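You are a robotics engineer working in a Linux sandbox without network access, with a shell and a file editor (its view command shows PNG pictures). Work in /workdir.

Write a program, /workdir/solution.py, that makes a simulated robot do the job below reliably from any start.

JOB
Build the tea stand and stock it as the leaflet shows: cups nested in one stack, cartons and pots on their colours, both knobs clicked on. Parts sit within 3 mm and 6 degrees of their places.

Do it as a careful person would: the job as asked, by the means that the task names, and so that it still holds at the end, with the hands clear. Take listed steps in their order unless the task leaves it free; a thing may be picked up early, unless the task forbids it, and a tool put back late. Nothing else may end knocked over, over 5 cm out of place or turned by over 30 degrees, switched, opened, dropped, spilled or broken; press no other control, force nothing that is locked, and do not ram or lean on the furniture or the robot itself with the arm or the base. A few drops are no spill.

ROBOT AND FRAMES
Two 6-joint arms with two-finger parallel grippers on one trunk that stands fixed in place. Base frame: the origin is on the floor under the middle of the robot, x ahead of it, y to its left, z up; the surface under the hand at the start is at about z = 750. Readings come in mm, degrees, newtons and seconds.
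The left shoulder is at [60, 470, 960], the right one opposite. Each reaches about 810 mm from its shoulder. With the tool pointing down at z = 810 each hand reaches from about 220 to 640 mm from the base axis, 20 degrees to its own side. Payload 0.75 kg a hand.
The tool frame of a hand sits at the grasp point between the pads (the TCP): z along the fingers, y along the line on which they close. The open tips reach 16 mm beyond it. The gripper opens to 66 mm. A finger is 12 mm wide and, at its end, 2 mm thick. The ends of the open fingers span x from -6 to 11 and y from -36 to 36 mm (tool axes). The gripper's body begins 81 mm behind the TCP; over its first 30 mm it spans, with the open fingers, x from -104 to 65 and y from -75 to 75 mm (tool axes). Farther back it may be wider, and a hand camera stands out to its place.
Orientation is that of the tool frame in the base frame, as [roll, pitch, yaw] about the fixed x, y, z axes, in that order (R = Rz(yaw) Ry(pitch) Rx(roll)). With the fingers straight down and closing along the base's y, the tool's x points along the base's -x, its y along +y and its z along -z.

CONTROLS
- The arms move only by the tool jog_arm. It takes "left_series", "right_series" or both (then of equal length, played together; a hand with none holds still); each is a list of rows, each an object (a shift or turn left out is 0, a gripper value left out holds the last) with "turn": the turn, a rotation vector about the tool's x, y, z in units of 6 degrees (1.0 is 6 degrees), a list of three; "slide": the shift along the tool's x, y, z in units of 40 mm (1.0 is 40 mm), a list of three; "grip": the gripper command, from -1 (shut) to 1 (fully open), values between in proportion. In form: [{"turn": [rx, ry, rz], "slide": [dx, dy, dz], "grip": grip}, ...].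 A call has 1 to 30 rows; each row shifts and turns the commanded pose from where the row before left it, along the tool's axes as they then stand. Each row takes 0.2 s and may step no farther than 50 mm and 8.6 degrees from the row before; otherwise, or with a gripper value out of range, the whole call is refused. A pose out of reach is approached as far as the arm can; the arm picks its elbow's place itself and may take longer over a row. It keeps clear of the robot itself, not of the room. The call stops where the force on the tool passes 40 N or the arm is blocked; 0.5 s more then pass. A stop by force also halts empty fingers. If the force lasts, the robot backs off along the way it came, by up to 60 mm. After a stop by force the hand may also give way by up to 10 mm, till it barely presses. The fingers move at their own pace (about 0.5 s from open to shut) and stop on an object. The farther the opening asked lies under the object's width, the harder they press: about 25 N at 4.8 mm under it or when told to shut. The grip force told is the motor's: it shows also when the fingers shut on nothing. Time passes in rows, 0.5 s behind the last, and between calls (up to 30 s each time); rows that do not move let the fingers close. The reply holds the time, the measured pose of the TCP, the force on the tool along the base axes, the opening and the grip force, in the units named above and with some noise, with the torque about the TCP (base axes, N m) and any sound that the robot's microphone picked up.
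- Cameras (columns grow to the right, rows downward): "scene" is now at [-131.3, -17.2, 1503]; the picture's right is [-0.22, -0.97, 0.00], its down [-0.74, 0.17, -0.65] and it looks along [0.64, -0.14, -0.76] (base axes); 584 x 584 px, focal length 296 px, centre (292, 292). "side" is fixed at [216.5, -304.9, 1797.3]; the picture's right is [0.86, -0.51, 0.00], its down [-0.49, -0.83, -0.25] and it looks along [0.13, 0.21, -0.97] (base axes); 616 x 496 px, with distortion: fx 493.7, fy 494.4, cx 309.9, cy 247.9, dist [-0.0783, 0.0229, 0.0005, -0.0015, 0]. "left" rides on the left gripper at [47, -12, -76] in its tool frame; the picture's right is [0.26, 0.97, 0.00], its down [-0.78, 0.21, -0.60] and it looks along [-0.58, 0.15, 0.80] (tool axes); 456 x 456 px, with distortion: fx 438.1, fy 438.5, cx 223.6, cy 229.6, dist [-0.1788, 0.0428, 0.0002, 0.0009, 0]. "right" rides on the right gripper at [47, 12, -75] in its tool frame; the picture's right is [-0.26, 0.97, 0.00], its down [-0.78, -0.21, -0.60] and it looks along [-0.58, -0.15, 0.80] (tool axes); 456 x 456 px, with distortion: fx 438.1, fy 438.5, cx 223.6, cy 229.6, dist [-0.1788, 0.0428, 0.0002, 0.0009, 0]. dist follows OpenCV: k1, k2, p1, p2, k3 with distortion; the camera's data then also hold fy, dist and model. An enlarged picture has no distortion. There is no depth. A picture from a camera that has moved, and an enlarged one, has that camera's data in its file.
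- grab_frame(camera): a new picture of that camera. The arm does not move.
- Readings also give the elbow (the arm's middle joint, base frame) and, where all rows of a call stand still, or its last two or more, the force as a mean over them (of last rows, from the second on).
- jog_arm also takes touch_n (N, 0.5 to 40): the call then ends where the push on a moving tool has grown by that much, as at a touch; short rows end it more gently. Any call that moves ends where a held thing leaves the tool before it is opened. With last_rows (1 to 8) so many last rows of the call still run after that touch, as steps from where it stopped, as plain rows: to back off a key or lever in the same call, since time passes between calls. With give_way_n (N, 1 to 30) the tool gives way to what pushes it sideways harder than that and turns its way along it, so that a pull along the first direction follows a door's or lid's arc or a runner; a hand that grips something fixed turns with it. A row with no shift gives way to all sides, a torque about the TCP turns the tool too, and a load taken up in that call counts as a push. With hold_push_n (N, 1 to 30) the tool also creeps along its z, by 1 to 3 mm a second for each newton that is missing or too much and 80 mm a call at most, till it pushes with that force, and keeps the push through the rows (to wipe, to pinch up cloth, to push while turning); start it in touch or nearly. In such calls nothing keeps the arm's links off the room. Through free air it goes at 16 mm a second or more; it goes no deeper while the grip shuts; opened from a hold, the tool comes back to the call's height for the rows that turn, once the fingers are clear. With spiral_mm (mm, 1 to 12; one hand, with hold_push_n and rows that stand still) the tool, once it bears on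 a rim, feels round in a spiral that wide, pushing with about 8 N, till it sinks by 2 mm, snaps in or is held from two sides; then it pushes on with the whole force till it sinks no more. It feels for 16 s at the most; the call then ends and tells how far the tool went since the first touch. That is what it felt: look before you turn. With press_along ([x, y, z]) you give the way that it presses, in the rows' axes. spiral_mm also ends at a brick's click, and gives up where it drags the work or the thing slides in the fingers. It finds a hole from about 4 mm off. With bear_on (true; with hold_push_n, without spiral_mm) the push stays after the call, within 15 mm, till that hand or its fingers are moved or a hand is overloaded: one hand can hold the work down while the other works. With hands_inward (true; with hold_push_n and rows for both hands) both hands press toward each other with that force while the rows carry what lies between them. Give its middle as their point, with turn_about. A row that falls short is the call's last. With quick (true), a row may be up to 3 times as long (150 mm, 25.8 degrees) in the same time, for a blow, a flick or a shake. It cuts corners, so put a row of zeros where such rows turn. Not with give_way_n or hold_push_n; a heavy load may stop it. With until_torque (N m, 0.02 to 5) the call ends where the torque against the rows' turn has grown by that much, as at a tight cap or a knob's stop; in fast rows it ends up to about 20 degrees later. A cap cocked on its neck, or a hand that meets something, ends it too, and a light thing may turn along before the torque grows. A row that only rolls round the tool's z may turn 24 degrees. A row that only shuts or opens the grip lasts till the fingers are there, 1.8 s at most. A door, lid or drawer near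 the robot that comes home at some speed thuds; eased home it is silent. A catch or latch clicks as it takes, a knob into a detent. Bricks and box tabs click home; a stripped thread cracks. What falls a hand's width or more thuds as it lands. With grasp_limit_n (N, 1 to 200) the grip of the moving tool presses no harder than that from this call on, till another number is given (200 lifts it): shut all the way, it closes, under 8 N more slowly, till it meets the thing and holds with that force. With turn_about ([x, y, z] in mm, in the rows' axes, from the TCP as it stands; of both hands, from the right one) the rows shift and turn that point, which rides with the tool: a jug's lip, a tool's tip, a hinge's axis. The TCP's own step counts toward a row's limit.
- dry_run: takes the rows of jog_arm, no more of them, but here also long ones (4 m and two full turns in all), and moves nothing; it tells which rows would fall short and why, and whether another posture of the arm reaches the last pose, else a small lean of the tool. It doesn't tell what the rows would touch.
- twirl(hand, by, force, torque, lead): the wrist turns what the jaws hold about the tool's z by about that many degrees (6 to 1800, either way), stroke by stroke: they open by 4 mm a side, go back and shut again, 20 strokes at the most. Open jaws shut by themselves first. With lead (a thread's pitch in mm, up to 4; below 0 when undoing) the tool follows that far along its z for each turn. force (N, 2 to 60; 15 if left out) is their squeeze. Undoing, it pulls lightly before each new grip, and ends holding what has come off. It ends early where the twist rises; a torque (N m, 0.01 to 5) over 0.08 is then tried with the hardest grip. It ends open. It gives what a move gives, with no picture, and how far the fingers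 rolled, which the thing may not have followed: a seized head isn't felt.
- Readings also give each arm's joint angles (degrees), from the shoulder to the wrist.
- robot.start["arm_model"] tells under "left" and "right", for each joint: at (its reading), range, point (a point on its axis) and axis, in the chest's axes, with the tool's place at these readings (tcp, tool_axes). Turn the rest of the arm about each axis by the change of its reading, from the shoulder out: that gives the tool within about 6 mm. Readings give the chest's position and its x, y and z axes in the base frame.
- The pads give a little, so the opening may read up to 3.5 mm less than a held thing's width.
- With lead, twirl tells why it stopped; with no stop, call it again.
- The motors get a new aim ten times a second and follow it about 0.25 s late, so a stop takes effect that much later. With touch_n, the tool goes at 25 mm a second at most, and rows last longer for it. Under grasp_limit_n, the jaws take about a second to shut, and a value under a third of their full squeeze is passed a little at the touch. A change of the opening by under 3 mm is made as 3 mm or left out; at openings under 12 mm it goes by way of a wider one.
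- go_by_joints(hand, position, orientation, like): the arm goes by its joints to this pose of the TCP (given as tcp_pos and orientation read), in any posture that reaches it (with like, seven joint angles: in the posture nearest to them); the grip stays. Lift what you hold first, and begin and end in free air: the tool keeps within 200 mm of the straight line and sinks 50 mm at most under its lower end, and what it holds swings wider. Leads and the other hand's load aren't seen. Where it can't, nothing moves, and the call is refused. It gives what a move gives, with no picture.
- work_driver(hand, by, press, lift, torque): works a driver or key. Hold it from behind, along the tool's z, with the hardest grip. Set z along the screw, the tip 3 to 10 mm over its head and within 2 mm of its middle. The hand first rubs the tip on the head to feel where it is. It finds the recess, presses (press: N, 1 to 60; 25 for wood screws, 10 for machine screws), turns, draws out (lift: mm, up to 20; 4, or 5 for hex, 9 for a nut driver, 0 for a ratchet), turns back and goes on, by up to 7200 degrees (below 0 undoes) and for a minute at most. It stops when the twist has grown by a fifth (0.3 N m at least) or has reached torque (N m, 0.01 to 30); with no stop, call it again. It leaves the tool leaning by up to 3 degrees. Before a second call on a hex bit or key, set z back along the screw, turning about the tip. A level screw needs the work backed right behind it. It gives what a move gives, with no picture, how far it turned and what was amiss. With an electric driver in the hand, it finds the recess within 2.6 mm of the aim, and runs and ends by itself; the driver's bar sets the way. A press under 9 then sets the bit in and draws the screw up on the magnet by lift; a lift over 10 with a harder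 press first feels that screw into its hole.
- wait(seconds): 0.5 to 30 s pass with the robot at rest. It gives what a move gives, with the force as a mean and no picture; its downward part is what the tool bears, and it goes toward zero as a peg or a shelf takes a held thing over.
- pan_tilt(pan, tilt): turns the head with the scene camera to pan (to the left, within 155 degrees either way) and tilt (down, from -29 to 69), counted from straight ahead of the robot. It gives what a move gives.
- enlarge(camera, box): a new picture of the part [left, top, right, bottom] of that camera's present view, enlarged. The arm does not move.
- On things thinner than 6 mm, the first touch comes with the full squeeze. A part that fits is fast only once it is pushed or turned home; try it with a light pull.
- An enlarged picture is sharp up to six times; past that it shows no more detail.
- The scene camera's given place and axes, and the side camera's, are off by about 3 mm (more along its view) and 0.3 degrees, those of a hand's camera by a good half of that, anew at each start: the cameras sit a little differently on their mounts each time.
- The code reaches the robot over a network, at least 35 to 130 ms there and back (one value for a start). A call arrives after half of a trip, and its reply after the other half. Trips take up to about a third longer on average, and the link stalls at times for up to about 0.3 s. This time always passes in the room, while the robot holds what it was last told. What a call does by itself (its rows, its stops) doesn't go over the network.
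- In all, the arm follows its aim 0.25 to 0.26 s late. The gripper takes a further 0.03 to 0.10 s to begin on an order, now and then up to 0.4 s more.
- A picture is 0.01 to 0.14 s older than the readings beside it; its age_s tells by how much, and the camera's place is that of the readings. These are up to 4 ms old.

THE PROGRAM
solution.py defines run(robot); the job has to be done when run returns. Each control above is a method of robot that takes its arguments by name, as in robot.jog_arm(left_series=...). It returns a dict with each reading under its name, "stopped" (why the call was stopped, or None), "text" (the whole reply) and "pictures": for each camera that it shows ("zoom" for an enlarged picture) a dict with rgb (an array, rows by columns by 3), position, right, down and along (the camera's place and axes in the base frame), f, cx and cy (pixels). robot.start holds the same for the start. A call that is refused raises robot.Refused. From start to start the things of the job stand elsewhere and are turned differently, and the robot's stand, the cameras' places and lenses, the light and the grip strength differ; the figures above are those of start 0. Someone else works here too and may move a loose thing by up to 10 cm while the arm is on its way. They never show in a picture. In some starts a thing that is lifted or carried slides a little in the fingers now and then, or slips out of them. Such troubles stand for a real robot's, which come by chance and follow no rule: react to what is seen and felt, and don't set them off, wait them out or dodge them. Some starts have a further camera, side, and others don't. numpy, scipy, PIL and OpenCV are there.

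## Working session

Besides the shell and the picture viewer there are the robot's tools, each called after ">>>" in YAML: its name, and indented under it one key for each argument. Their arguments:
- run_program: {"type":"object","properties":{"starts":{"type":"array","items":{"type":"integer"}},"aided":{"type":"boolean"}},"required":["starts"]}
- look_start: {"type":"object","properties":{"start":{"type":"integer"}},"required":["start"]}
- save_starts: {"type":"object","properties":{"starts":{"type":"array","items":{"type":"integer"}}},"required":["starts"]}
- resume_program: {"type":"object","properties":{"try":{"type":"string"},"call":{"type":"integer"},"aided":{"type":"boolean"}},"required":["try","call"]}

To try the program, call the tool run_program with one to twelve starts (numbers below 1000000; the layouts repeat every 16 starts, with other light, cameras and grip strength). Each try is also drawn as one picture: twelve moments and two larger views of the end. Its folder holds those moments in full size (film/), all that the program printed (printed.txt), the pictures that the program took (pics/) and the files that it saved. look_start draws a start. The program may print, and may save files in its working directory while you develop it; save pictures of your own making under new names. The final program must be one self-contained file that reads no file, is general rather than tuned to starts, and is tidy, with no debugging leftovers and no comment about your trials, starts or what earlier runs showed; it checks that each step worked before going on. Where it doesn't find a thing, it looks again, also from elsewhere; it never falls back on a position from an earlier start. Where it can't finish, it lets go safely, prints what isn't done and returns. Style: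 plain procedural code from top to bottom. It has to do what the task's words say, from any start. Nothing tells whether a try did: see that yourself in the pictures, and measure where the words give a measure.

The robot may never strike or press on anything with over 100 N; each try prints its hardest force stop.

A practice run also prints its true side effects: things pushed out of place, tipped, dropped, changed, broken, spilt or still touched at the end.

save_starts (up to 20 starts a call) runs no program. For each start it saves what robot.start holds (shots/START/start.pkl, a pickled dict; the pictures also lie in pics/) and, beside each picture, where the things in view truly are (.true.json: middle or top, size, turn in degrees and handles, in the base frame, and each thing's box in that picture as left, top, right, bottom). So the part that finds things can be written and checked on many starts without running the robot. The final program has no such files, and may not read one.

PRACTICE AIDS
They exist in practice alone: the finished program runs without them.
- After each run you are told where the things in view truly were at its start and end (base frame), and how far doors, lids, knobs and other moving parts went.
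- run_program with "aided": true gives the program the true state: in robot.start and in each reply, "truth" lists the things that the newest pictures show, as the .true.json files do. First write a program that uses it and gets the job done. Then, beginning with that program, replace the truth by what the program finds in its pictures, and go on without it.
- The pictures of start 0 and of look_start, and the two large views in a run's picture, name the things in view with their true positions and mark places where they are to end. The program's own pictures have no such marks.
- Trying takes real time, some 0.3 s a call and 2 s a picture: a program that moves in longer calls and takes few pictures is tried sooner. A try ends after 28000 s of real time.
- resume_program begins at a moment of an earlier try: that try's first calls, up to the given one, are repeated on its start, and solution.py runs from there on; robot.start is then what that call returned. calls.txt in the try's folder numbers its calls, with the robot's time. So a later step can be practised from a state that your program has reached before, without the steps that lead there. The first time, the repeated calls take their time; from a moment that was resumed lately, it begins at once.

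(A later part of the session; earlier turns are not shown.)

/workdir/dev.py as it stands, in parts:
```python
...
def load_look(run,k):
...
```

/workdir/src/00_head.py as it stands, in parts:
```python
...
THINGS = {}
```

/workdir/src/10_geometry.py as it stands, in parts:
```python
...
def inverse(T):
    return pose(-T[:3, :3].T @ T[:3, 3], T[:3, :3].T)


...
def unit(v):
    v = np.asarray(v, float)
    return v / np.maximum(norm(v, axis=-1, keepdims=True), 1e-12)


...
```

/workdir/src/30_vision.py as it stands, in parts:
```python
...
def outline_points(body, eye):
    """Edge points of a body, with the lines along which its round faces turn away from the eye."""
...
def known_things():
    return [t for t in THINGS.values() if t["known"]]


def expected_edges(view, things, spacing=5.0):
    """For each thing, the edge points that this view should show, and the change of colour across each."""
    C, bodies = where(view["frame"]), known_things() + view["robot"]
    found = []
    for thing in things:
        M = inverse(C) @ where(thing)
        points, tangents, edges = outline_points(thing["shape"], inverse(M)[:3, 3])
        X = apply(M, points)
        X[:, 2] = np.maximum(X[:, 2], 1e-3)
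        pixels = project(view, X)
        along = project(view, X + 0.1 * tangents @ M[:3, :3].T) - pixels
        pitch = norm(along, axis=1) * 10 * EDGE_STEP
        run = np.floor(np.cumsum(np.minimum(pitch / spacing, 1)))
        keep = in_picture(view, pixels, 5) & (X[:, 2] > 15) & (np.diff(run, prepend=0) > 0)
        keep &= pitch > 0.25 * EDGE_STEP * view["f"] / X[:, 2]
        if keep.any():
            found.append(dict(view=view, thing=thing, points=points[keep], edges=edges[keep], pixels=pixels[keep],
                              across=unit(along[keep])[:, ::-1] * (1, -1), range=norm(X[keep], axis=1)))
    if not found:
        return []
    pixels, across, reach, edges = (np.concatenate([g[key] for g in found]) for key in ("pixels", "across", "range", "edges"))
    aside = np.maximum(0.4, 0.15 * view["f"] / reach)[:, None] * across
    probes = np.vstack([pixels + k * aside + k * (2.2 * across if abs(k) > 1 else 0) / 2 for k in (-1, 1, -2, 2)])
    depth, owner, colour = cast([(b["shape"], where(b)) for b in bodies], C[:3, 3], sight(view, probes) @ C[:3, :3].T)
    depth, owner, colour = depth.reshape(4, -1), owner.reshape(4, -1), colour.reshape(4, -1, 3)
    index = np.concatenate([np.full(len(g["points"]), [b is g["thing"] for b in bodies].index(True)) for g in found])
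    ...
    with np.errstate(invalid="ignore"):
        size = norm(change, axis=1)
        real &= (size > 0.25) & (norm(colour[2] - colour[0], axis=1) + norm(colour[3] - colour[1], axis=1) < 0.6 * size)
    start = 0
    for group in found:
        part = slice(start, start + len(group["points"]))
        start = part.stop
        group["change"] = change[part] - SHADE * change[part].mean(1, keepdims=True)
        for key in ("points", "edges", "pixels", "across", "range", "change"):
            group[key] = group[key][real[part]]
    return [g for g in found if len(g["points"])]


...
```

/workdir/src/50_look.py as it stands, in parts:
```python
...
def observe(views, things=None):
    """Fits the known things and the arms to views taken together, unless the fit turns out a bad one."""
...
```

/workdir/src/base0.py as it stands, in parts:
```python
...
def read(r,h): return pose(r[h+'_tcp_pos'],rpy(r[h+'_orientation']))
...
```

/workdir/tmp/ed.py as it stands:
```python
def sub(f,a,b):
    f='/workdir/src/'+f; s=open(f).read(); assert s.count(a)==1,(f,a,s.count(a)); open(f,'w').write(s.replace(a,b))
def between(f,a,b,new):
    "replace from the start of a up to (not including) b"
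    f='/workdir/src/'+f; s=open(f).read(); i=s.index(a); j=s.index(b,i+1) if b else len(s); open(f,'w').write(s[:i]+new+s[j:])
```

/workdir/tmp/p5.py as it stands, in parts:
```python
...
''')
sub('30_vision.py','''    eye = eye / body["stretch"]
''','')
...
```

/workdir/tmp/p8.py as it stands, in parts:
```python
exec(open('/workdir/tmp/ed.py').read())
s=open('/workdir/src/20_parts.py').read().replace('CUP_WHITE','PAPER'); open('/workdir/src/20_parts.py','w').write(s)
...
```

```bash
cd /workdir; python -c "
import cv2,numpy as np
a=[cv2.resize(cv2.imread('runs/045_start%d/leaf.jpg'%k),None,fx=.7,fy=.7,interpolation=cv2.INTER_AREA) for k in (0,1,7,8,10,14)]
cv2.imwrite('tmp/a.jpg',np.vstack([np.hstack(a[:3]),np.hstack(a[3:])]))"; . tmp/fn.sh; brief 042_start57 1440 1620 190
```

```text
[1440] CHECKPOINT 16
[1440] PLAN rail rail left cost 2.7 at [20. 0. 11.] w24 along [-0.22 -0.13 -0.97]
[1445] look 155 r0.88 corr 0.2 
[1451] look 156 s0.43 r0.74 l0.00 corr 0.1 POOR [('rail', (0.47), 251), ('red carton', (0.15), 61)]
[1459] look 157 s0.00 r0.75 l0.00 corr 0.0 POOR [('rail', (0.48), 122), ('red carton', (0.1), 58)]
[1467] PICK rail False 42.0
[1467] CARRY False
[1467] PLAN rail rail left cost 3.0 at [20. 0. 11.] w24 along [0.23 0.12 -0.97]
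[1475] look 158 s0.00 r0.73 l0.00 corr 0.0 POOR [('rail', (0.46), 127), ('red carton', (0.14), 59)]
[1483] look 159 s0.00 r0.76 l0.81 corr 0.4 POOR [('red carton', (0.12), 59)]
[1487] grasp off [0.3 0.8 -0.4] w 22.9
[1492] look 160 s0.00 r0.74 l0.87 corr 0.1 slip [-0.1 -0. 0.3 0.1 0.3 0.2] 0.65[0, 51, 123] at POOR [('red carton', (0.0), 0)]
[1492] PICK rail True 22.9
[1499] look 161 s0.89 r0.81 l0.88 corr 0.9 slip [-0.2 -0. 0.2 0.1 0.1 0. ] 0.70[82, 64, 74] at [2.26 -2.92 53.62 -0.02 -0.12 0.8 ] POOR [('red carton', (0.41), 58)]
[1505] lower 31.0 True [0.49 0.68 31.41 -0.07 -0.08 0.09]
[1508] look 162 s0.87 r0.83 l0.86 corr 0.2 slip [-0. -0.1 0.1 0. -0.1 0. ] 0.66[68, 98, 32] at [0.29 0.77 31.59 -0.05 -0.15 0.09] POOR [('red carton', (0.34), 71)]
[1510] lower 24.5 True [0.45 0.15 25.04 -0.52 -0.02 0.14]
[1518] lower 17.5 True [0.23 -0.3 15.34 -1.05 0.22 -0.04]
[1523] lower -1.0 True [0.52 -0.37 -2.36 -1.22 0.26 -0. ]
[1523] ENTER (0, 0) [0.52 -0.37 -2.36 -1.22 0.26 -0. ]
[1526] look 163 s0.74 r0.71 l0.87 corr 0.2 slip [1.5 -0.1 0.7 -0. 0.7 -0. ] 0.22[13, 44, 31] at [2.05 -0.73 -1.76 -1.2 0.96 -0.08] POOR [('rail', (0.22), 393), ('red carton', (0.26), 90)]
[1526] look 164 s0.87 r0.81 l0.88 corr 0.2 slip [0.1 -0. -0. -0. -0. 0. ] 0.73[137, 97, 38] at [-1.68 -0.74 0.7 -1.35 9.18 -0.06] POOR [('red carton', (0.26), 89)]
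[1530] look 165 s0.88 r0.84 l0.85 corr 0.1 slip [-1.1 0.2 -0. 0.2 0.4 -0.3] 0.62[73, 28, 49] at [-2.93 0. 56.62 -1.81 9.78 -0.31] POOR [('red carton', (0.32), 69)]
[1539] lower 24.5 True [0.48 0.35 21.59 -0.29 0.36 -0.03]
[1541] lower 17.5 True [0.6 0.2 16.56 -0.11 0.16 0.1 ]
[1548] lower -1.0 True [-0.72 -0.34 -0.65 -0.67 0.77 -0.12]
[1548] ENTER (0, 0) [-0.72 -0.34 -0.65 -0.67 0.77 -0.12]
[1551] look 166 s0.74 r0.69 l0.79 corr 0.5 slip [1.3 -0.1 0.8 -0. -0.5 0.2] 0.22[15, 49, 28] at [0.95 0. 0.2 -0.51 0.19 0.03] POOR [('rail', (0.22), 419), ('red carton', (0.25), 92)]
[1551] look 167 s0.88 r0.81 l0.89 corr 0.5 slip [-0.1 -0. 0.2 -0.1 0.1 -0. ] 0.77[143, 105, 53] at [-1.16 -0.06 1.82 -0.67 8.49 0.29] POOR [('red carton', (0.25), 91)]
[1558] look 168 s0.87 r0.87 l0.81 corr 0.7 slip [-0.4 0.1 0.1 0. 0.6 -0.3] 0.62[68, 26, 81] at [6.89 9.49 51.89 -0.09 8.55 -0.23] POOR [('red carton', (0.38), 66)]
[1562] lower -1.0 True [22.66 23.96 -5.72 5.25 -5.16 -0.45]
[1562] ENTER (0, 0.9) [22.66 23.96 -5.72 5.25 -5.16 -0.45]
[1565] look 169 s0.72 r0.71 l0.00 corr 0.1 slip [-0.4 0.1 0.6 -0. 2.7 0.1] 0.19[36, 26, 0] at [22.38 24.15 -5.25 5.23 -2.42 -0.29] POOR [('rail', (0.19), 330), ('red carton', (0.32), 40)]
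[1565] look 170 s0.83 r0.75 l0.00 corr 0.1 slip [0. -0.4 -0.1 -0.1 -0.4 0.4] 0.56[146, 45, 0] at [21.09 22.08 -12.46 3.85 -2.52 2.41] POOR [('red carton', (0.33), 39)]
[1569] look 171 s0.74 r0.72 l0.55 corr 1.8 slip [-0.1 -0.5 1.1 -0.6 0.1 0.7] 0.20[51, 21, 7] at [36.58 37. 50.56 2.53 -1.47 3.14] POOR [('rail', (0.2), 393), ('red carton', (0.36), 47)]
[1569] look 172 s0.84 r0.76 l0.64 corr 2.0 slip [-0.5 0.6 2.3 -0.5 1.2 -1.4] 0.50[135, 33, 7] at [37.31 37.46 54.37 1.38 -0.85 0.79] POOR [('rail', (0.5), 351), ('red carton', (0.36), 47)]
[1575] lower -1.0 True [15.09 14.11 -6.57 -0.94 0.37 -1.09]
[1575] ENTER (0.9, -0.5) [15.09 14.11 -6.57 -0.94 0.37 -1.09]
[1578] look 173 s0.83 r0.76 l0.53 corr 1.0 slip [-0.1 1. -0.9 -0. -0.1 -0.5] 0.49[110, 85, 9] at [15.8 15.59 -7.4 -0.99 0.29 -1.48] POOR [('near wall', (0.48), 62), ('rail', (0.49), 418), ('
[1583] look 174 s0.85 r0.76 l0.65 corr 0.9 slip [-0.5 -0.1 1.9 0.2 1.5 0.2] 0.48[128, 47, 8] at [26.8 28.4 29.53 -0. 0.7 -1.25] POOR [('rail', (0.48), 379), ('red carton', (0.27), 49), ('bla
[1593] lower 24.5 True [-0.84 -0.8 -6.04 -5.06 5.05 -0.67]
[1593] lower 17.5 True [-0.84 -0.8 -6.04 -5.06 5.05 -0.67]
[1593] lower -1.0 True [-0.84 -0.8 -6.04 -5.06 5.05 -0.67]
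[1593] ENTER (-0.9, -0.5) [-0.84 -0.8 -6.04 -5.06 5.05 -0.67]
[1596] look 175 s0.87 r0.70 l0.69 corr 2.1 SLIDE [-0.5 -0.1 5.5 0.2 1.5 -0.2] 0.68[133, 95, 20] at [-0.4 0.1 1.47 -4.9 6.34 -0.81] POOR [('second panel', (0.43), 153), ('red carton', (0.29),
[1602] look 176 s0.80 r0.76 l0.74 corr 0.5 slip [-0.8 0.2 -0.2 0.1 -0.1 -0.4] 0.22[5, 2, 52] at [14.03 16.91 52.48 -4.38 6.06 -1.89] POOR [('rail', (0.22), 274), ('red carton', (0.35), 54), 
[1602] look 177 s0.84 r0.81 l0.77 corr 0.5 slip [-0. -0.1 0.3 -0.4 -0. -0. ] 0.47[51, 28, 50] at [18.18 18.46 47.38 -3.29 6.01 -2.35] POOR [('rail', (0.47), 272), ('red carton', (0.33), 54),
[1606] lower -1.0 True [23.33 21.7 -0.63 -0.27 0.08 -0.27]
[1606] ENTER (0, -1.7) [23.33 21.7 -0.63 -0.27 0.08 -0.27]
[1609] look 178 s0.77 r0.77 l0.56 corr 0.8 slip [-0.8 -0.1 -1.7 0.3 0.3 0.6] 0.44[73, 91, 24] at [23.23 22.02 -2.14 0.01 0.35 0.42] POOR [('rail', (0.44), 423), ('red carton', (0.24), 58), (
[1614] look 179 s0.86 r0.76 l0.00 corr 0.0 slip [-0.5 0.1 0.2 0. 0.4 -0. ] 0.66[138, 53, 0] at [30.48 31.57 33.58 0.5 0.31 -0.02] POOR [('red carton', (0.31), 51), ('black pot', (0.47), 17)]
```

View /workdir/tmp/a.jpg

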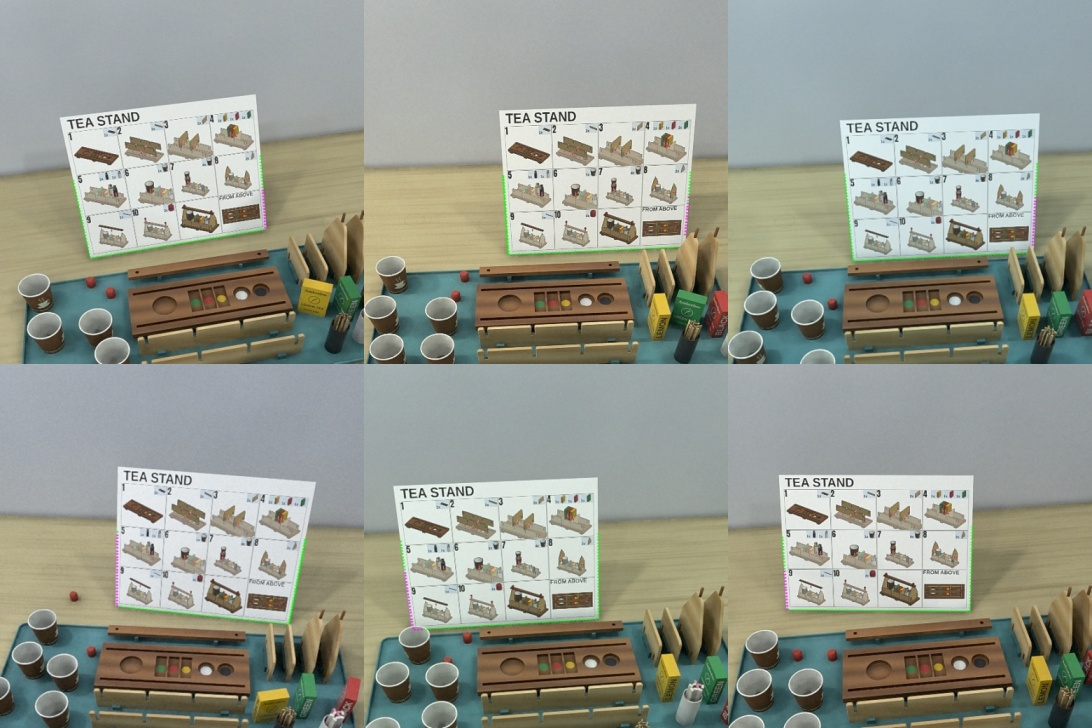

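```bash
cd /workdir; . tmp/fn.sh; show 042_start57 1499 1562 200 | grep -v look; python - <<'EOF'
import cv2,numpy as np
a=[cv2.imread('/workdir/runs/042_start57/v%03d.jpg'%k) for k in (162,164,167)]
cv2.imwrite('/workdir/tmp/a.jpg',np.vstack(a))
EOF
```

```text
[1500] l 1 d [-2.5 -2.1 0.1] mv [-1.6 -0.8 -6.9] off [3.4 2.9 -3.9] w 22.9 g 32.8 s -2.4 F [-1 1 -1] [1.43 -0.98 46.61 0.31 -0.41 0.06]
[1501] l 1 d [-0.9 -1.3 0.1] mv [-0.6 -1.4 -2.3] off [3.7 2.8 -6.3] w 22.9 g 32.9 s -4.8 F [9 -7 3] [0.05 -0.31 44.31 0.31 -0.41 -0.07]
[1502] l 1 d [-0.3 0.2 0.1] mv [-0.9 -0.6 -7.7] off [3.3 1.9 -14.1] w 22.9 g 32.8 s -4.0 F [18 -14 3] [-0.63 0.69 36.64 0.6 -0.31 -0.16]
[1503] l 1 d [0.6 0.8 0.1] mv [0.4 0.6 0.6] off [3.1 1.7 -13.6] w 22.9 g 32.9 s -3.5 F [18 -15 3] [-0.14 0.07 37.28 0.11 -0.09 0.14]
[1504] l 1 d [-0.4 0.6 -3. ] mv [-0.8 0.4 -3.7] off [2.8 1.5 -14.2] w 22.9 g 32.5 s -4.2 F [19 -14 2] [0.33 0.83 33.59 0.1 -0.19 0.18]
[1505] l 1 d [0.2 0.2 -3.4] mv [0.1 0.2 -2.2] off [2.9 1.4 -13.1] w 22.9 g 33.9 s -3.0 F [16 -13 3] [0.49 0.68 31.41 -0.07 -0.08 0.09]
[1505] lower 31.0 True [0.49 0.68 31.41 -0.07 -0.08 0.09]
[1509] l 1 d [0.2 0.2 -4.2] mv [-0.8 0.5 -4.5] off [2. 1.7 -13.3] w 22.9 g 32.9 s 0.6 F [17 -14 3] [0.87 1.74 27.1 0.06 -0.24 -0.08]
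[1510] l 1 d [1.3 -0.5 -1.9] mv [1.3 -0.4 -2.1] off [2.1 1.9 -13.5] w 22.9 g 33.2 s 0.4 F [16 -14 2] [0.45 0.15 25.04 -0.52 -0.02 0.14]
[1510] lower 24.5 True [0.45 0.15 25.04 -0.52 -0.02 0.14]
[1511] l 1 d [0.1 -0.2 -3.1] mv [0.7 -0.2 -0.4] off [2.7 1.9 -10.8] w 22.9 g 33.2 s 3.2 F [15 -12 2] [0.18 -0.61 24.66 -0.71 0.08 0.19]
[1512] l 1 d [-0.4 -0.1 -2.5] mv [-1. -0.9 -3.3] off [2.3 1.2 -11.5] w 22.9 g 33.2 s 2.5 F [16 -13 4] [-0.81 0.52 21.52 -0.5 0.39 0.07]
[1513] l 1 d [0.6 0.7 -1.8] mv [-0.1 0.3 -0.2] off [1.6 0.7 -9.9] w 22.9 g 32.5 s 4.0 F [16 -13 3] [-0.52 0.6 21.33 -0.69 0.4 0.02]
[1514] l 1 d [0.5 0.3 -1.7] mv [0.1 -0. -0.3] off [1.2 0.5 -8.5] w 22.9 g 32.9 s 5.5 F [10 -10 2] [-0.57 0.58 21.05 -0.85 0.51 -0.24]
[1515] l 1 d [0.4 0.4 -1.6] mv [0.5 0.3 -0.3] off [1.3 0.4 -7.3] w 22.9 g 33.5 s 6.6 F [11 -9 2] [-0.2 0. 20.63 -0.95 0.31 -0.2 ]
[1516] l 1 d [-0.1 0.1 -1.5] mv [-0. 0.1 0. ] off [1.4 0.4 -5.8] w 22.9 g 32.6 s 8.1 F [4 -4 0] [-0.1 0. 20.63 -0.95 0.31 -0.21]
[1517] l 1 d [0. 0. -1.5] mv [0.3 -0.2 -0.3] off [1.7 0.2 -4.6] w 22.9 g 32.9 s 9.3 F [10 -9 4] [-0.36 -0.35 20.35 -1.14 0.41 -0.16]
[1518] l 1 d [-0.3 0.3 -1.5] mv [-0.1 0.5 -4.9] off [1.9 0.4 -8.1] w 22.9 g 33.2 s 5.2 F [13 -11 4] [0.23 -0.3 15.34 -1.05 0.22 -0.04]
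[1518] lower 17.5 True [0.23 -0.3 15.34 -1.05 0.22 -0.04]
[1519] l 1 d [0.2 -0.1 -6. ] mv [0.5 -0.1 -4.1] off [2.4 0.4 -6.2] w 22.9 g 32.3 s 5.8 F [10 -7 3] [0.12 -0.88 11.27 -1.15 0.23 0.04]
[1520] l 1 d [0.1 -0. -5.5] mv [-0. 0.4 -5.8] off [2.3 0.8 -6.5] w 22.9 g 33.0 s 5.0 F [12 -10 2] [0.52 -0.8 5.5 -1.13 0.24 -0.03]
[1521] l 1 d [0.1 -0. -2.9] mv [-0.2 -0.3 -3.6] off [2.1 0.5 -7.1] w 22.9 g 33.7 s 4.3 F [13 -11 2] [0.22 -0.65 1.91 -1.23 0.25 -0.05]
[1522] l 1 d [0.1 -0. -2.5] mv [0.1 0.1 -2.3] off [2.2 0.7 -6.9] w 22.9 g 33.3 s 4.5 F [12 -10 3] [0.32 -0.68 -0.37 -1.22 0.26 -0.07]
[1523] l 1 d [0. -0. -1.3] mv [-0.3 0.2 -2. ] off [1.8 0.9 -7.6] w 22.9 g 33.1 s 3.9 F [13 -11 3] [0.52 -0.37 -2.36 -1.22 0.26 -0. ]
[1523] lower -1.0 True [0.52 -0.37 -2.36 -1.22 0.26 -0. ]
[1523] ENTER (0, 0) [0.52 -0.37 -2.36 -1.22 0.26 -0. ]
[1527] l 1 d [-0.8 -0.7 58.6] mv [-0.5 0.6 55.7] off [1. 2.5 -10.4] w 22.9 g 32.8 s 1.1 F [3 -2 1] [-1.91 0.03 56.55 -1.83 9.42 -0.13]
[1531] l 1 d [-2. 0.3 -3.6] mv [0. 1.3 9.4] off [1.6 3.7 -0.2] w 22.9 g 33.4 s 11.3 F [-11 10 -3] [1.55 -0.33 61.93 -1. 0.83 -0.09]
[1532] l 1 d [-4.4 2.8 -2.9] mv [-3.4 2.8 -7.3] off [2.6 3.6 -5. ] w 22.9 g 33.1 s 6.4 F [-8 8 -2] [4.84 3.65 53.94 0.67 -0.78 -0.24]
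[1533] l 1 d [3.2 -4.1 0.1] mv [-3.7 3.1 -27.4] off [0. 0. 0.] w 22.9 g 33.2 s 11.5 F [10 -9 -1] STOP stopped in row 1 (left hand): the force on the tool passed its limit at 40 N (the readings are fro
[1534] l 1 d [7.6 -8. 1.1] mv [7.1 -7.4 1.4] off [-0.3 0.5 1.3] w 22.9 g 33.3 s 12.8 F [17 -16 2] [0.3 0.08 28.21 0.29 -0.14 0.12]
[1535] l 1 d [0.1 -0.2 -1.7] mv [1.9 -1.9 9.4] off [1.5 -1. 12.7] w 22.9 g 33.4 s 24.1 F [11 -10 3] [-1.89 -2.24 38.09 -0.86 0.88 0.13]
[1536] l 1 d [-1.7 1.5 -6. ] mv [-2.3 2.3 -12.7] off [1.1 -0.4 5.9] w 22.9 g 33.2 s 17.4 F [17 -17 2] [0.55 0.31 25.18 -0.28 0.36 -0.07]
[1537] l 1 d [0.7 -0.8 -1.3] mv [-1.1 1.1 -2.7] off [-0.7 1.4 4.5] w 22.9 g 32.9 s 15.9 F [-3 2 -4] [1.71 1.52 22.34 0. 0.05 -0.05]
[1538] l 1 d [1.3 -1.4 -0.1] mv [3.2 -3. 4.2] off [1.2 -0. 8.9] w 22.9 g 33.1 s 20.4 F [14 -11 3] [-1.52 -2.01 26.89 -0.96 0.97 0.01]
[1539] l 1 d [-2.1 1.6 -1.4] mv [-2.1 1.8 -5. ] off [1.2 0. 5.1] w 22.9 g 32.9 s 16.6 F [10 -9 0] [0.48 0.35 21.59 -0.29 0.36 -0.03]
[1539] lower 24.5 True [0.48 0.35 21.59 -0.29 0.36 -0.03]
[1540] l 1 d [0.3 -0.4 -1.9] mv [0.4 -0.3 -2.2] off [1.3 0.1 4.7] w 22.9 g 33.9 s 16.2 F [18 -15 3] [0.2 -0.02 19.39 -0.19 0.36 0.04]
[1541] l 1 d [-0.1 -0.1 -1.5] mv [-0.2 0.3 -2.7] off [1.2 0.5 3.4] w 22.9 g 32.7 s 14.9 F [19 -16 3] [0.6 0.2 16.56 -0.11 0.16 0.1 ]
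[1541] lower 17.5 True [0.6 0.2 16.56 -0.11 0.16 0.1 ]
[1542] l 1 d [0. -0.1 -6. ] mv [0.1 -0.1 -6.3] off [1.3 0.4 3.1] w 22.9 g 33.4 s 9.6 F [19 -16 3] [0.44 0.1 10.27 -0.02 0.25 0.19]
[1543] l 1 d [0. -0. -5.1] mv [-0.4 -0.1 -1.4] off [1. 0.3 6.9] w 22.9 g 33.3 s 13.3 F [17 -15 3] [0.28 0.35 9.02 -0.41 0.56 0.17]
[1544] l 1 d [0. -0. -4.5] mv [0.6 -0.3 -2.1] off [1.6 0. 9.3] w 22.9 g 33.0 s 15.7 F [15 -14 3] [-0.05 -0.22 6.93 -0.59 0.66 0.07]
[1545] l 1 d [0. -0. -3.6] mv [0. -0.1 -6.1] off [1.7 -0.1 6.8] w 22.9 g 33.2 s 8.8 F [17 -15 3] [-0.16 -0.19 0.82 -0.4 0.56 0.08]
[1546] l 1 d [0. -0. -1.8] mv [-0.1 0.1 -0.4] off [1.5 -0. 8.2] w 22.9 g 33.5 s 10.3 F [14 -11 3] [-0.05 -0.11 0.42 -0.5 0.56 0.08]
[1547] l 1 d [0. -0. -1.4] mv [-0.1 0. 0. ] off [1.4 -0. 9.6] w 22.9 g 33.3 s 11.7 F [6 -6 1] [-0.05 0.04 0.42 -0.49 0.56 -0.02]
[1548] l 1 d [-0. 0. -1.4] mv [0.4 -0.6 -1.2] off [1.8 -0.6 9.9] w 22.9 g 33.7 s 12.0 F [14 -11 2] [-0.72 -0.34 -0.65 -0.67 0.77 -0.12]
[1548] lower -1.0 True [-0.72 -0.34 -0.65 -0.67 0.77 -0.12]
[1548] ENTER (0, 0) [-0.72 -0.34 -0.65 -0.67 0.77 -0.12]
[1552] l 1 d [-5.8 4.9 48. ] mv [-6.2 5.8 39. ] off [1. 0.7 0.7] w 22.9 g 33.3 s 2.8 F [15 -13 3] [4.8 6.39 40.66 -0.19 8. 0.28]
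[1553] l 1 d [-0.8 0.6 2.8] mv [-1.9 0.7 1.9] off [-0.1 0.8 -0.2] w 22.9 g 33.4 s 1.9 F [6 -5 -2] [5.51 8.48 42.57 0.24 7.99 0.06]
[1554] l 1 d [-0.3 0.2 1.2] mv [0. -0.2 1.9] off [0.2 0.4 0.6] w 22.9 g 33.2 s 2.7 F [15 -13 1] [5.23 8.4 44.61 0.04 8.2 0.08]
[1555] l 1 d [0.3 -0.4 -1.1] mv [-0.6 1.4 7.3] off [-0.8 2.3 8.8] w 22.9 g 32.8 s 10.9 F [-12 8 -6] [6.66 8.99 51.83 -0.14 8.11 -0.03]
[1559] l 1 d [-4.9 5.3 -10.3] mv [-2. 4.1 0.3] off [1.6 1.8 16.9] w 22.9 g 33.2 s 19.0 F [-7 7 -3] [13.36 11.35 48.85 -0.97 0.83 -0.36]
[1560] l 1 d [-2.3 0.7 -7.7] mv [-0.9 1.2 -13.7] off [3. 2.3 10.5] w 22.9 g 32.8 s 12.6 F [2 -1 -1] [15.04 12.66 34.59 0.36 -0.6 -0.3 ]
[1561] l 1 d [2.2 -4.2 -5.1] mv [-5.9 2.9 -23.8] off [0. 0. 0.] w 22.9 g 33.0 s 2.1 F [8 -9 -3] STOP stopped in row 1 (left hand): the force on the tool passed its limit at 40 N (the readings are from
[1562] l 1 d [13.3 -12.2 -1.4] mv [-3.6 3.2 -14.9] off [0. 0. 0.] w 22.9 g 32.6 s 2.1 F [2 -2 -6] STOP stopped in row 2 (left hand): the force on the tool passed its limit at 40 N (the readings are fr
[1562] lower -1.0 True [22.66 23.96 -5.72 5.25 -5.16 -0.45]
[1562] ENTER (0, 0.9) [22.66 23.96 -5.72 5.25 -5.16 -0.45]
```

View /workdir/tmp/a.jpg

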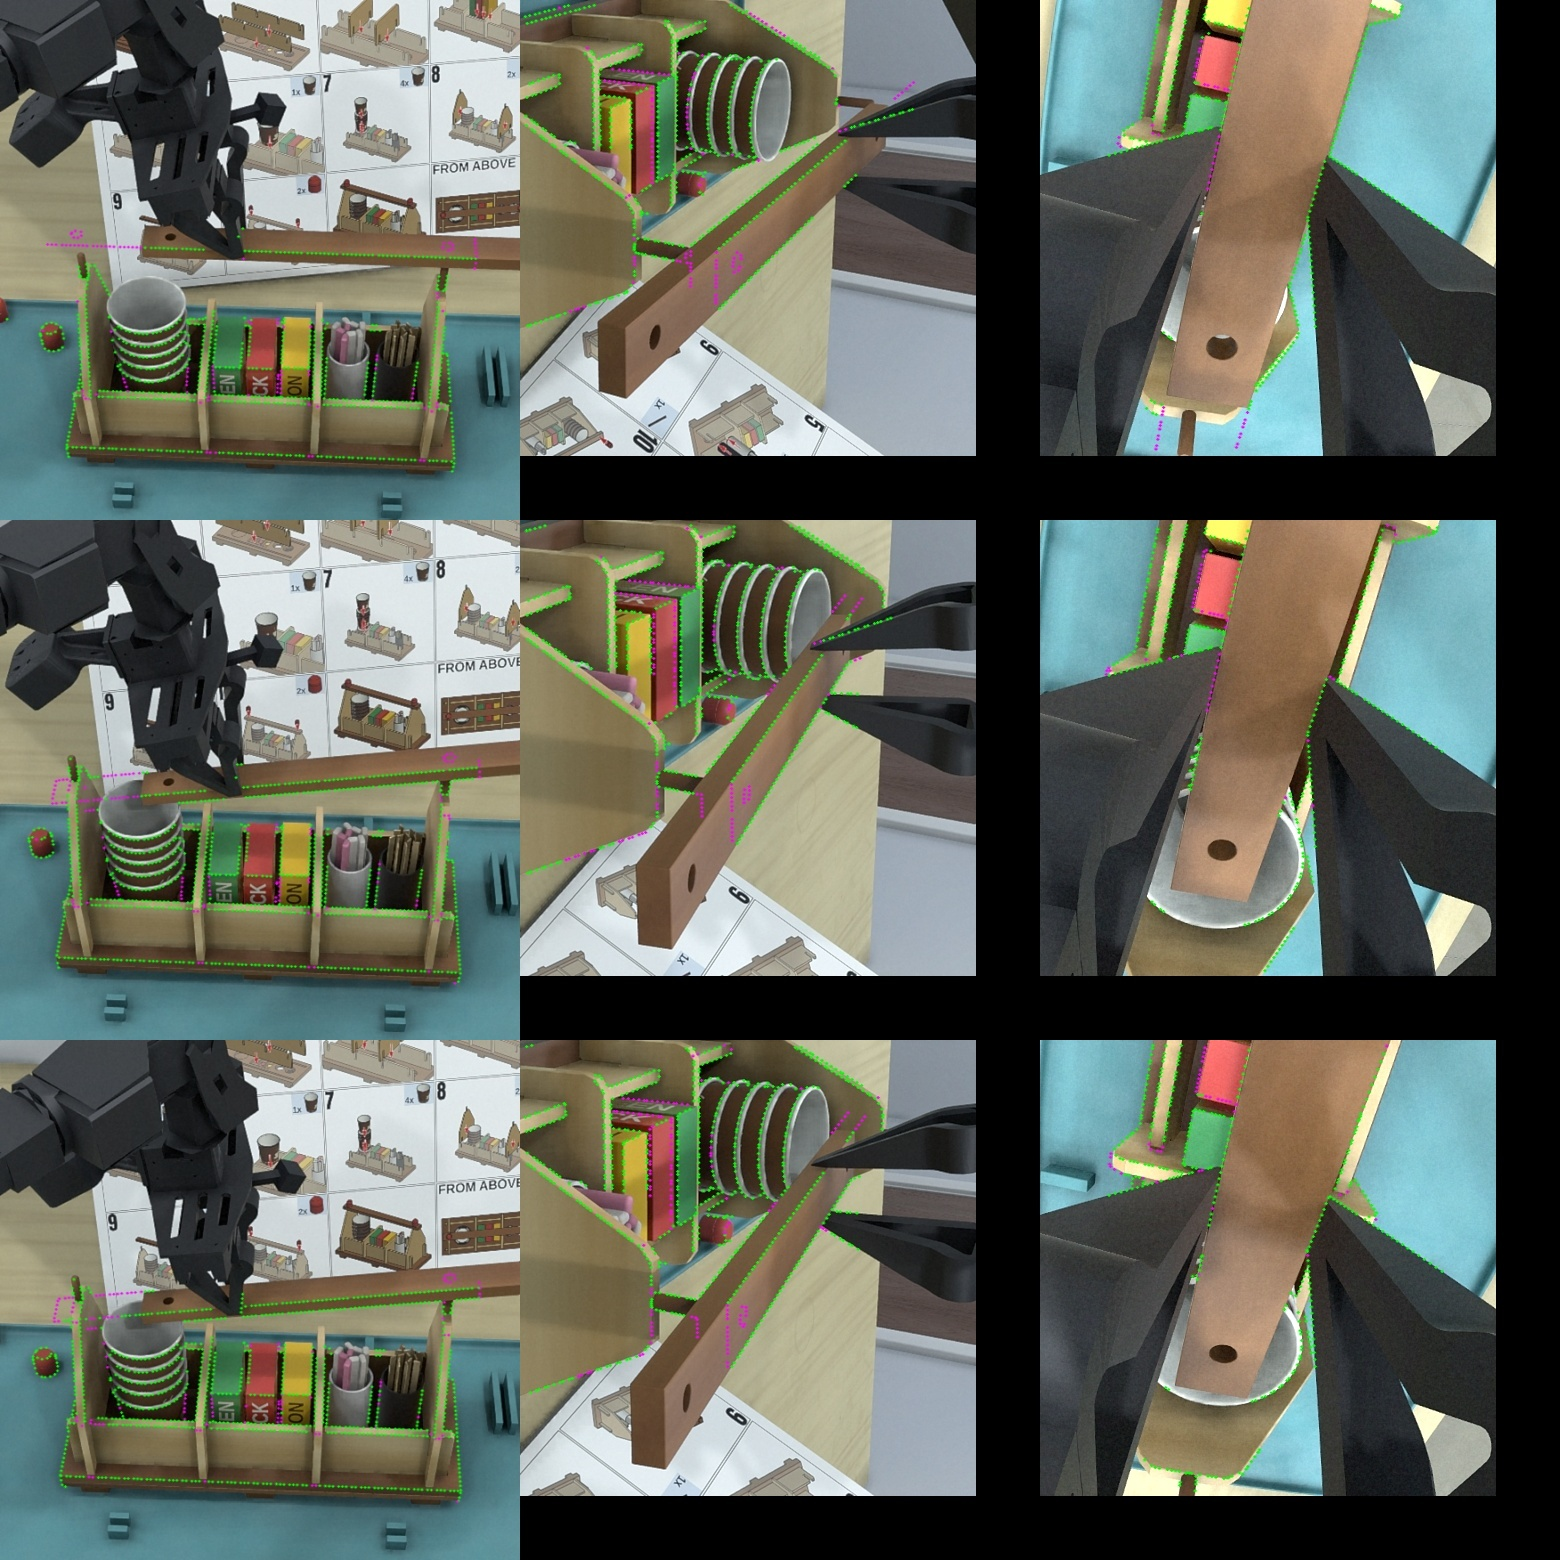

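```bash
cd /workdir; . tmp/fn.sh; grep -nE "rail" runs/042_start57/log.txt | sed -e 's/ t[0-9]* c[0-9]*\]/]/' | cut -c1-170 | head -30; awk '$1>=1497&&$1<=1563' runs/042_start57/joints.txt | awk 'NR%5==1{print $1,$2,$3,$4,$5,$6,$7,$8,"|",$15,$16,$17,$18,$19,$20}'; pics 042_57:1451 042_57:1459 042_57:1483 042_57:1492
```

```text
41:[53]  relay rail left cost 6.4 at [20.  0.  7.] w25 along [ 0.36 -0.26 -0.9 ] RELAY [-450.    0.   -5.]
55:[72] PICK rail False 37.0
57:[72]  relay rail left cost 6.9 at [-20.   0.   7.] w25 along [ 0.34 -0.38 -0.86] RELAY [-495.   40.   -5.]
77:[99] PICK rail True 24.6
1361:[1440] PLAN rail rail left cost 2.7 at [20.  0. 11.] w24 along [-0.22 -0.13 -0.97]
1368:[1451] look 156 s0.43 r0.74 l0.00 corr 0.1 POOR [('rail', (0.47), 251), ('red carton', (0.15), 61)]
1374:[1459] look 157 s0.00 r0.75 l0.00 corr 0.0 POOR [('rail', (0.48), 122), ('red carton', (0.1), 58)]
1383:[1467] PICK rail False 42.0
1385:[1467] PLAN rail rail left cost 3.0 at [20.  0. 11.] w24 along [ 0.23  0.12 -0.97]
1389:[1475] look 158 s0.00 r0.73 l0.00 corr 0.0 POOR [('rail', (0.46), 127), ('red carton', (0.14), 59)]
1403:[1492] PICK rail True 22.9
1435:[1526] look 163 s0.74 r0.71 l0.87 corr 0.2 slip [ 1.5 -0.1  0.7 -0.   0.7 -0. ] 0.22[13, 44, 31] at [ 2.05 -0.73 -1.76 -1.2   0.96 -0.08] POOR [('rail', (0.22), 393)
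1461:[1551] look 166 s0.74 r0.69 l0.79 corr 0.5 slip [ 1.3 -0.1  0.8 -0.  -0.5  0.2] 0.22[15, 49, 28] at [ 0.95  0.    0.2  -0.51  0.19  0.03] POOR [('rail', (0.22), 419)
1474:[1565] look 169 s0.72 r0.71 l0.00 corr 0.1 slip [-0.4  0.1  0.6 -0.   2.7  0.1] 0.19[36, 26, 0] at [22.38 24.15 -5.25  5.23 -2.42 -0.29] POOR [('rail', (0.19), 330),
1477:[1569] look 171 s0.74 r0.72 l0.55 corr 1.8 slip [-0.1 -0.5  1.1 -0.6  0.1  0.7] 0.20[51, 21, 7] at [36.58 37.   50.56  2.53 -1.47  3.14] POOR [('rail', (0.2), 393), 
1478:[1569] look 172 s0.84 r0.76 l0.64 corr 2.0 slip [-0.5  0.6  2.3 -0.5  1.2 -1.4] 0.50[135, 33, 7] at [37.31 37.46 54.37  1.38 -0.85  0.79] POOR [('rail', (0.5), 351),
1487:[1578] look 173 s0.83 r0.76 l0.53 corr 1.0 slip [-0.1  1.  -0.9 -0.  -0.1 -0.5] 0.49[110, 85, 9] at [15.8  15.59 -7.4  -0.99  0.29 -1.48] POOR [('near wall', (0.48),
1490:[1583] look 174 s0.85 r0.76 l0.65 corr 0.9 slip [-0.5 -0.1  1.9  0.2  1.5  0.2] 0.48[128, 47, 8] at [26.8  28.4  29.53 -0.    0.7  -1.25] POOR [('rail', (0.48), 379)
1509:[1602] look 176 s0.80 r0.76 l0.74 corr 0.5 slip [-0.8  0.2 -0.2  0.1 -0.1 -0.4] 0.22[5, 2, 52] at [14.03 16.91 52.48 -4.38  6.06 -1.89] POOR [('rail', (0.22), 274), 
1510:[1602] look 177 s0.84 r0.81 l0.77 corr 0.5 slip [-0.  -0.1  0.3 -0.4 -0.  -0. ] 0.47[51, 28, 50] at [18.18 18.46 47.38 -3.29  6.01 -2.35] POOR [('rail', (0.47), 272)
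1517:[1609] look 178 s0.77 r0.77 l0.56 corr 0.8 slip [-0.8 -0.1 -1.7  0.3  0.3  0.6] 0.44[73, 91, 24] at [23.23 22.02 -2.14  0.01  0.35  0.42] POOR [('rail', (0.44), 423)
1538:[1630] look 180 s0.82 r0.68 l0.00 corr 0.3 slip [-0.5  0.5 -0.8  0.   1.4 -0.2] 0.48[101, 66, 0] at [ 1.24  2.62 -3.96 -4.68  6.54 -0.21] POOR [('second panel', (0.4
1542:[1635] look 182 s0.80 r0.78 l0.83 corr 1.8 slip [-0.2 -0.5  1.  -0.2  0.1  0.4] 0.30[25, 10, 44] at [18.23 21.95 51.41 -4.52  6.94 -0.84] POOR [('rail', (0.3), 265),
1593:[1688] PLAN rail rail left cost 2.6 at [-40.   0.  10.] w24 along [-0.19 -0.18 -0.97]
1611:[1712] PICK rail True 22.9
1651:[1751] SITS rail True [ 0.38 -0.55 -0.01 -0.15 -0.15  0.1 ]
1652:[1751] FILL 16 rail True
1824:[1920] SITS rail True [ 0.46 -0.84 -0.28  0.24 -0.19 -0.04]
1500 l -40.27 53.52 30.27 -11.73 86.42 -130.34 | -0.34 -0.56 0.38 -0.28 -0.25 0.34
1505 l -40.46 52.25 35.59 -11.78 81.91 -129.65 | -0.22 -1.87 1.16 -0.26 -0.89 0.5
1513 l -40.51 51.5 39.04 -11.91 78.46 -128.88 | -0.18 -1.23 0.48 0.06 -0.34 0.4
1518 l -40.53 51.43 40.28 -11.59 77.16 -128.59 | -0.16 -1.15 0.66 0.0 -0.33 0.11
1523 l -40.55 51.52 43.52 -11.68 73.73 -127.93 | -0.16 -0.94 0.35 -0.07 -0.08 0.11
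1534 l -42.73 61.44 17.83 -4.75 96.56 -133.5 | -0.04 -0.42 1.08 0.08 -0.95 0.17
1539 l -42.74 59.2 23.45 -4.69 92.44 -133.02 | -0.04 0.61 -0.22 -0.13 0.41 -0.07
1544 l -42.75 58.22 28.15 -4.69 88.29 -132.79 | -0.04 0.89 0.03 -0.18 0.21 0.04
1552 l -42.75 57.09 24.21 -4.7 93.93 -133.13 | -0.05 -0.01 0.16 -0.18 -0.05 0.03
1560 l -44.79 66.9 5.58 1.63 109.41 -133.75 | -0.29 1.36 -0.6 -0.24 0.53 -0.55
```

View /workdir/tmp/a.jpg

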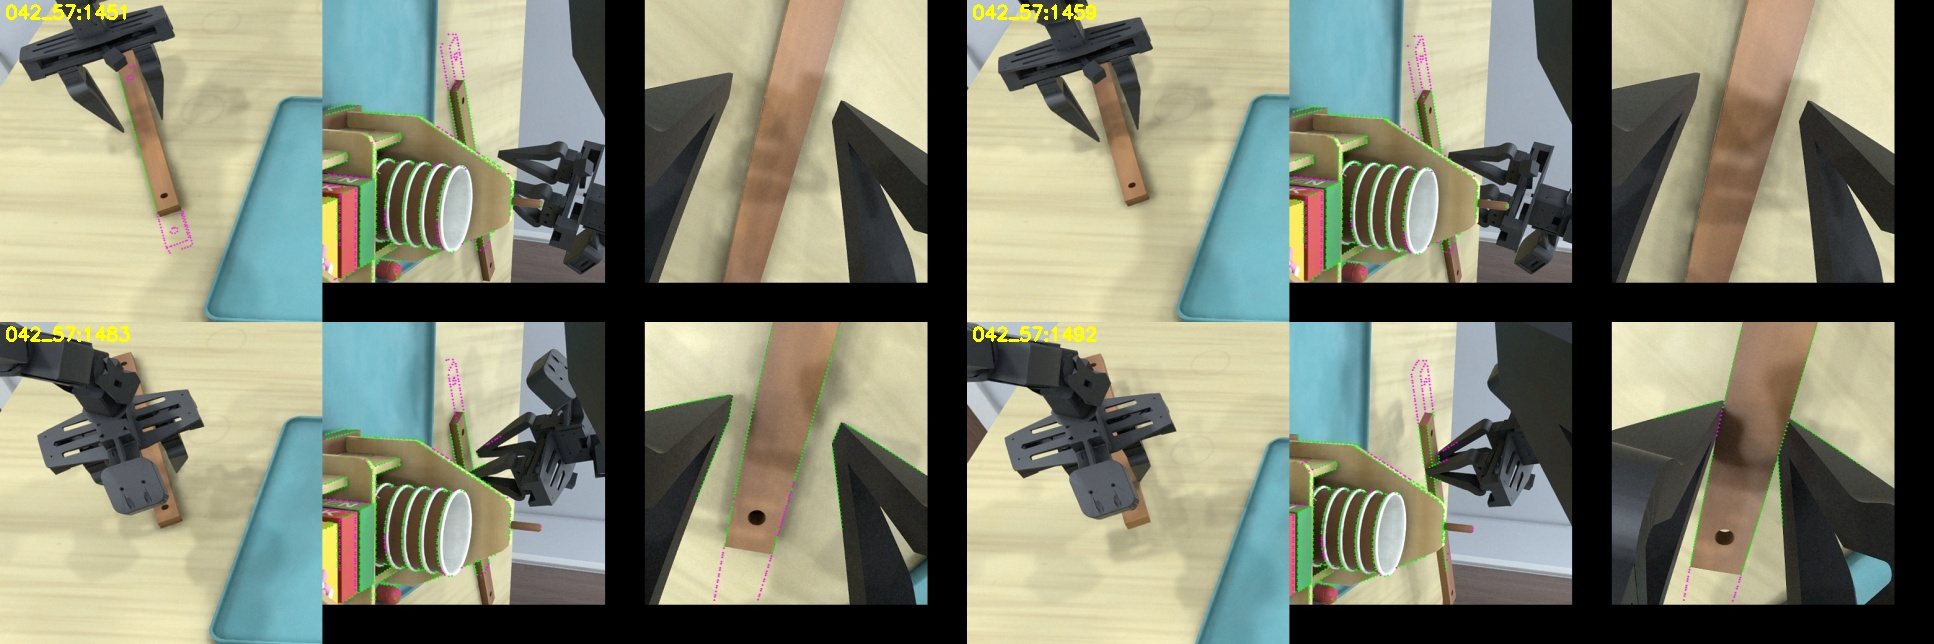

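```bash
cd /workdir; cat src/e21.py; cat > tmp/p9.py <<'EOF'
exec(open('/workdir/tmp/ed.py').read())
sub('30_vision.py','''        points, tangents, edges = outline_points(thing["shape"], inverse(M)[:3, 3])
''','''        eye = inverse(M)[:3, 3]
        points, tangents, edges = outline_points(thing["shape"], eye)
''')
sub('30_vision.py','''                              across=unit(along[keep])[:, ::-1] * (1, -1), range=norm(X[keep], axis=1)))''',
'''                              across=unit(along[keep])[:, ::-1] * (1, -1), range=norm(X[keep], axis=1),
                              endwise=unit(np.cross(tangents, points - eye)[keep])[:, 0] ** 2))''')
sub('30_vision.py','''        for key in ("points", "edges", "pixels", "across", "range", "change"):''','''        for key in ("points", "edges", "pixels", "across", "range", "endwise", "change"):''')
EOF
python tmp/p9.py; cat > tmp/t1.py <<'EOF'
exec(open('/workdir/dev.py').read())
import re
out=[]
for run in sys.argv[1:]:
    L=open('runs/%s/log.txt'%run).read()
    seg=[]
    for m in re.finditer(r'\[(\d+) t\d+ c\d+\] (look (\d+)|PLAN (\w+)| relay rail)',L):
        if m.group(3): seg.append((int(m.group(3)),kind)) if 'kind' in dir() else None
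        else: kind=m.group(4) or 'rail'
    for k,kind in seg:
        if kind not in('rail','wall'): continue
        V=load_look(run,k); THINGS.setdefault('leaflet',dict(known=False,name='leaflet'))
        G=observe(V)
        for t in known_things():
            if t['kind']!=kind: continue
            g=[x for x in G if x['thing'] is t]
            if g:
                w=np.concatenate([x['endwise'] for x in g]); ok=np.concatenate([x['good'] for x in g])
                if len(ok)>15: out.append((run[-2:],k,kind,round(ok.mean(),2),round(w.sum()),round(w@ok/max(w.sum(),.1),2)))
    del kind
for kind in('rail','wall'):
    a=[o for o in out if o[2]==kind and o[4]>=6]; print(kind,len(a),len([o for o in out if o[2]==kind]),np.percentile([o[5] for o in a],[1,5,25,50,75]),np.percentile([o[4] for o in a],[5,50,95]))
    print([tuple(map(str,o)) for o in a if o[5]<.4])
EOF
export OMP_NUM_THREADS=1 OPENBLAS_NUM_THREADS=1; (timeout 500 python tmp/t1.py 042_start57 042_start60 042_start49 > tmp/o1.txt 2>&1 &  timeout 500 python tmp/t1.py 042_start52 042_start63 042_start58 042_start51 > tmp/o2.txt 2>&1; wait); cat tmp/o1.txt tmp/o2.txt | tr -d "'"
```

```text
def stack():
    take('scene',around(where(THINGS['base']),(-130,-50),(-40,40),(0,150)))
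    P=where(STATE['cups'][0])[:2,3]
    C=sorted([(t['centre'][2],t['yaw']) for t in DEV['truth'] if 'cup' in t['name'] and norm(np.array(t['centre'][:2])-P)<20])
    return C
def tell(tag,arm):
    C=stack(); L('STACK %-8s'%tag,'F%3.0f'%push(arm),'z0 %.0f'%C[0][0],'yaw0 %.0f'%C[0][1],' '.join('%.1f/%.0f'%(b[0]-a[0],(b[1]-a[1])%18) for a,b in zip(C,C[1:])))
def twist(arm,centre,by):
    jog(arm,[flat(*centre,0,by)@inverse(flat(*centre,0))@arm['aim']])
def press_to(arm,n):
    for _ in range(6):
        if push(arm)>n-1: break
        turn_joints(arm,joints_toward(arm,shifted(where(arm['tool']),-min(n-push(arm),4)*UP)))
_let_go=let_go
def vis(arm,thing,place):
    T=where(thing); old=thing['on']
    put(thing,where(place)@pose((0,0,1.5)),THINGS['base'],(.4,.4,2,.4,.4,1))
    h=arm['held']; arm['held']=None
    G=look(arm,surroundings(thing,where(place)))
    below=place['below'][0]['thing']
    p=where(thing)[2,3]-where(below)[2,3]; arm['held']=h
    L('STACK vision F 0 z0 0 yaw0 0 %.1f'%p,); return p
def let_go(arm,carrier):
    thing=arm['held']; place=DEV.get('place'); nest=thing['kind']=='cup' and place and place['kind']=='cup' and place['below']
    if nest:
        relax(arm); h=height_in(thing,place); set_opening(arm,12); tell('dropped',arm)
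        p=vis(arm,thing,place)
        centre=where(place)[:2,3]
        descend(arm,PAD,shifted(where(thing)@arm['grasp']['T'],0*UP),least=2,press=3,exact=1.0)
        set_opening(arm,0)
        if DEV['mode']==0:
            for n in (8,13,18,24): press_to(arm,n); tell('push%d'%n,arm)
            relax(arm)
        else:
            if p>14.7:
                rise(arm,7); tell('lifted',arm); twist(arm,centre,9); tell('twist9',arm)
                descend(arm,PAD,shifted(where(arm['tool']),-14*UP),least=2,most=4,press=3)
            press_to(arm,7); tell('pushed',arm)
    _let_go(arm,carrier)
    if nest: tell('free',arm)
_enter=enter
def enter(arm,place,aside):
    if place['kind']=='cup' and place['below']:
        take('scene',surroundings(arm['held'],where(arm['held']),80))
        P=where(place)[:2,3]
        C=sorted([(t['centre'][2],t['yaw']) for t in DEV['truth'] if 'cup' in t['name'] and norm(np.array(t['centre'][:2])-P)<25])
        if len(C)>1 and DEV['mode']==0:
            by=(9-(C[-1][1]-C[-2][1])+9)%18-9
            place['T']=place['T']@flat(0,0,0,by); align(arm,hand_pose(arm,where(place)),.5)
        lower_held(arm, place, (0, 0, 9), least=2, most=12, press=2.5, exact=0.8)
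    else: _enter(arm,place,aside)
def run(robot):
    robot=Counting(robot); DEV['mode']=int(os.getcwd().split('start')[-1])>4
    set_up(robot); L('SURVEY',survey()); STATE['places']=list_places(); STATE['cups']=[p for p in STATE['places'] if p['kind']=='cup']
    try:
        for k,place in enumerate(STATE['cups']):
            DEV['cap']=DEV['calls']+250
            r=fill(place); L('FILL',k,place['kind'],r)
            if not r: break
    except RuntimeError as e: print('ERR',e); L('ERR',e); return
    DEV['cap']=1e9
    for arm in ARMS.values():
        if not arm['held']: rest(arm)
rail 64 67 [0.   0.   0.02 0.59 1.  ] [ 9.6  20.   36.65]
[(57, 156, rail, 0.47, 19, 0.01), (57, 157, rail, 0.49, 6, 0.08), (57, 160, rail, 0.65, 6, 0.0), (57, 161, rail, 0.66, 23, 0.01), (57, 162, rail, 0.65, 25, 0.0), (57, 163, rail, 0.2, 23, 0.14), (57, 164, rail, 0.73, 17, 0.0), (57, 165, rail, 0.67, 20, 0.15), (57, 166, rail, 0.2, 26, 0.18), (57, 167, rail, 0.76, 20, 0.0), (57, 168, rail, 0.62, 22, 0.05), (57, 169, rail, 0.19, 16, 0.06), (57, 170, rail, 0.58, 13, 0.01), (57, 171, rail, 0.23, 21, 0.07), (57, 172, rail, 0.54, 20, 0.01), (57, 173, rail, 0.49, 23, 0.0), (57, 174, rail, 0.55, 21, 0.0), (57, 175, rail, 0.68, 21, 0.0), (57, 176, rail, 0.2, 22, 0.14), (57, 177, rail, 0.5, 22, 0.0), (57, 178, rail, 0.42, 19, 0.02), (57, 179, rail, 0.69, 17, 0.11), (57, 180, rail, 0.43, 19, 0.0), (57, 181, rail, 0.51, 19, 0.0), (57, 182, rail, 0.38, 23, 0.04), (57, 183, rail, 0.64, 22, 0.04), (57, 184, rail, 0.6, 20, 0.01), (57, 185, rail, 0.68, 17, 0.06), (57, 186, rail, 0.66, 20, 0.0), (57, 197, rail, 0.76, 9, 0.22), (57, 198, rail, 0.71, 9, 0.21)]
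wall 84 84 [0.46 0.53 0.67 0.71 0.78] [28.3 46.  62.7]
[]
rail 49 52 [0.82 0.85 0.95 1.   1.  ] [14.4 22.  33. ]
[]
wall 114 114 [0.46 0.55 0.67 0.74 0.84] [17.3 48.  64. ]
[]
```

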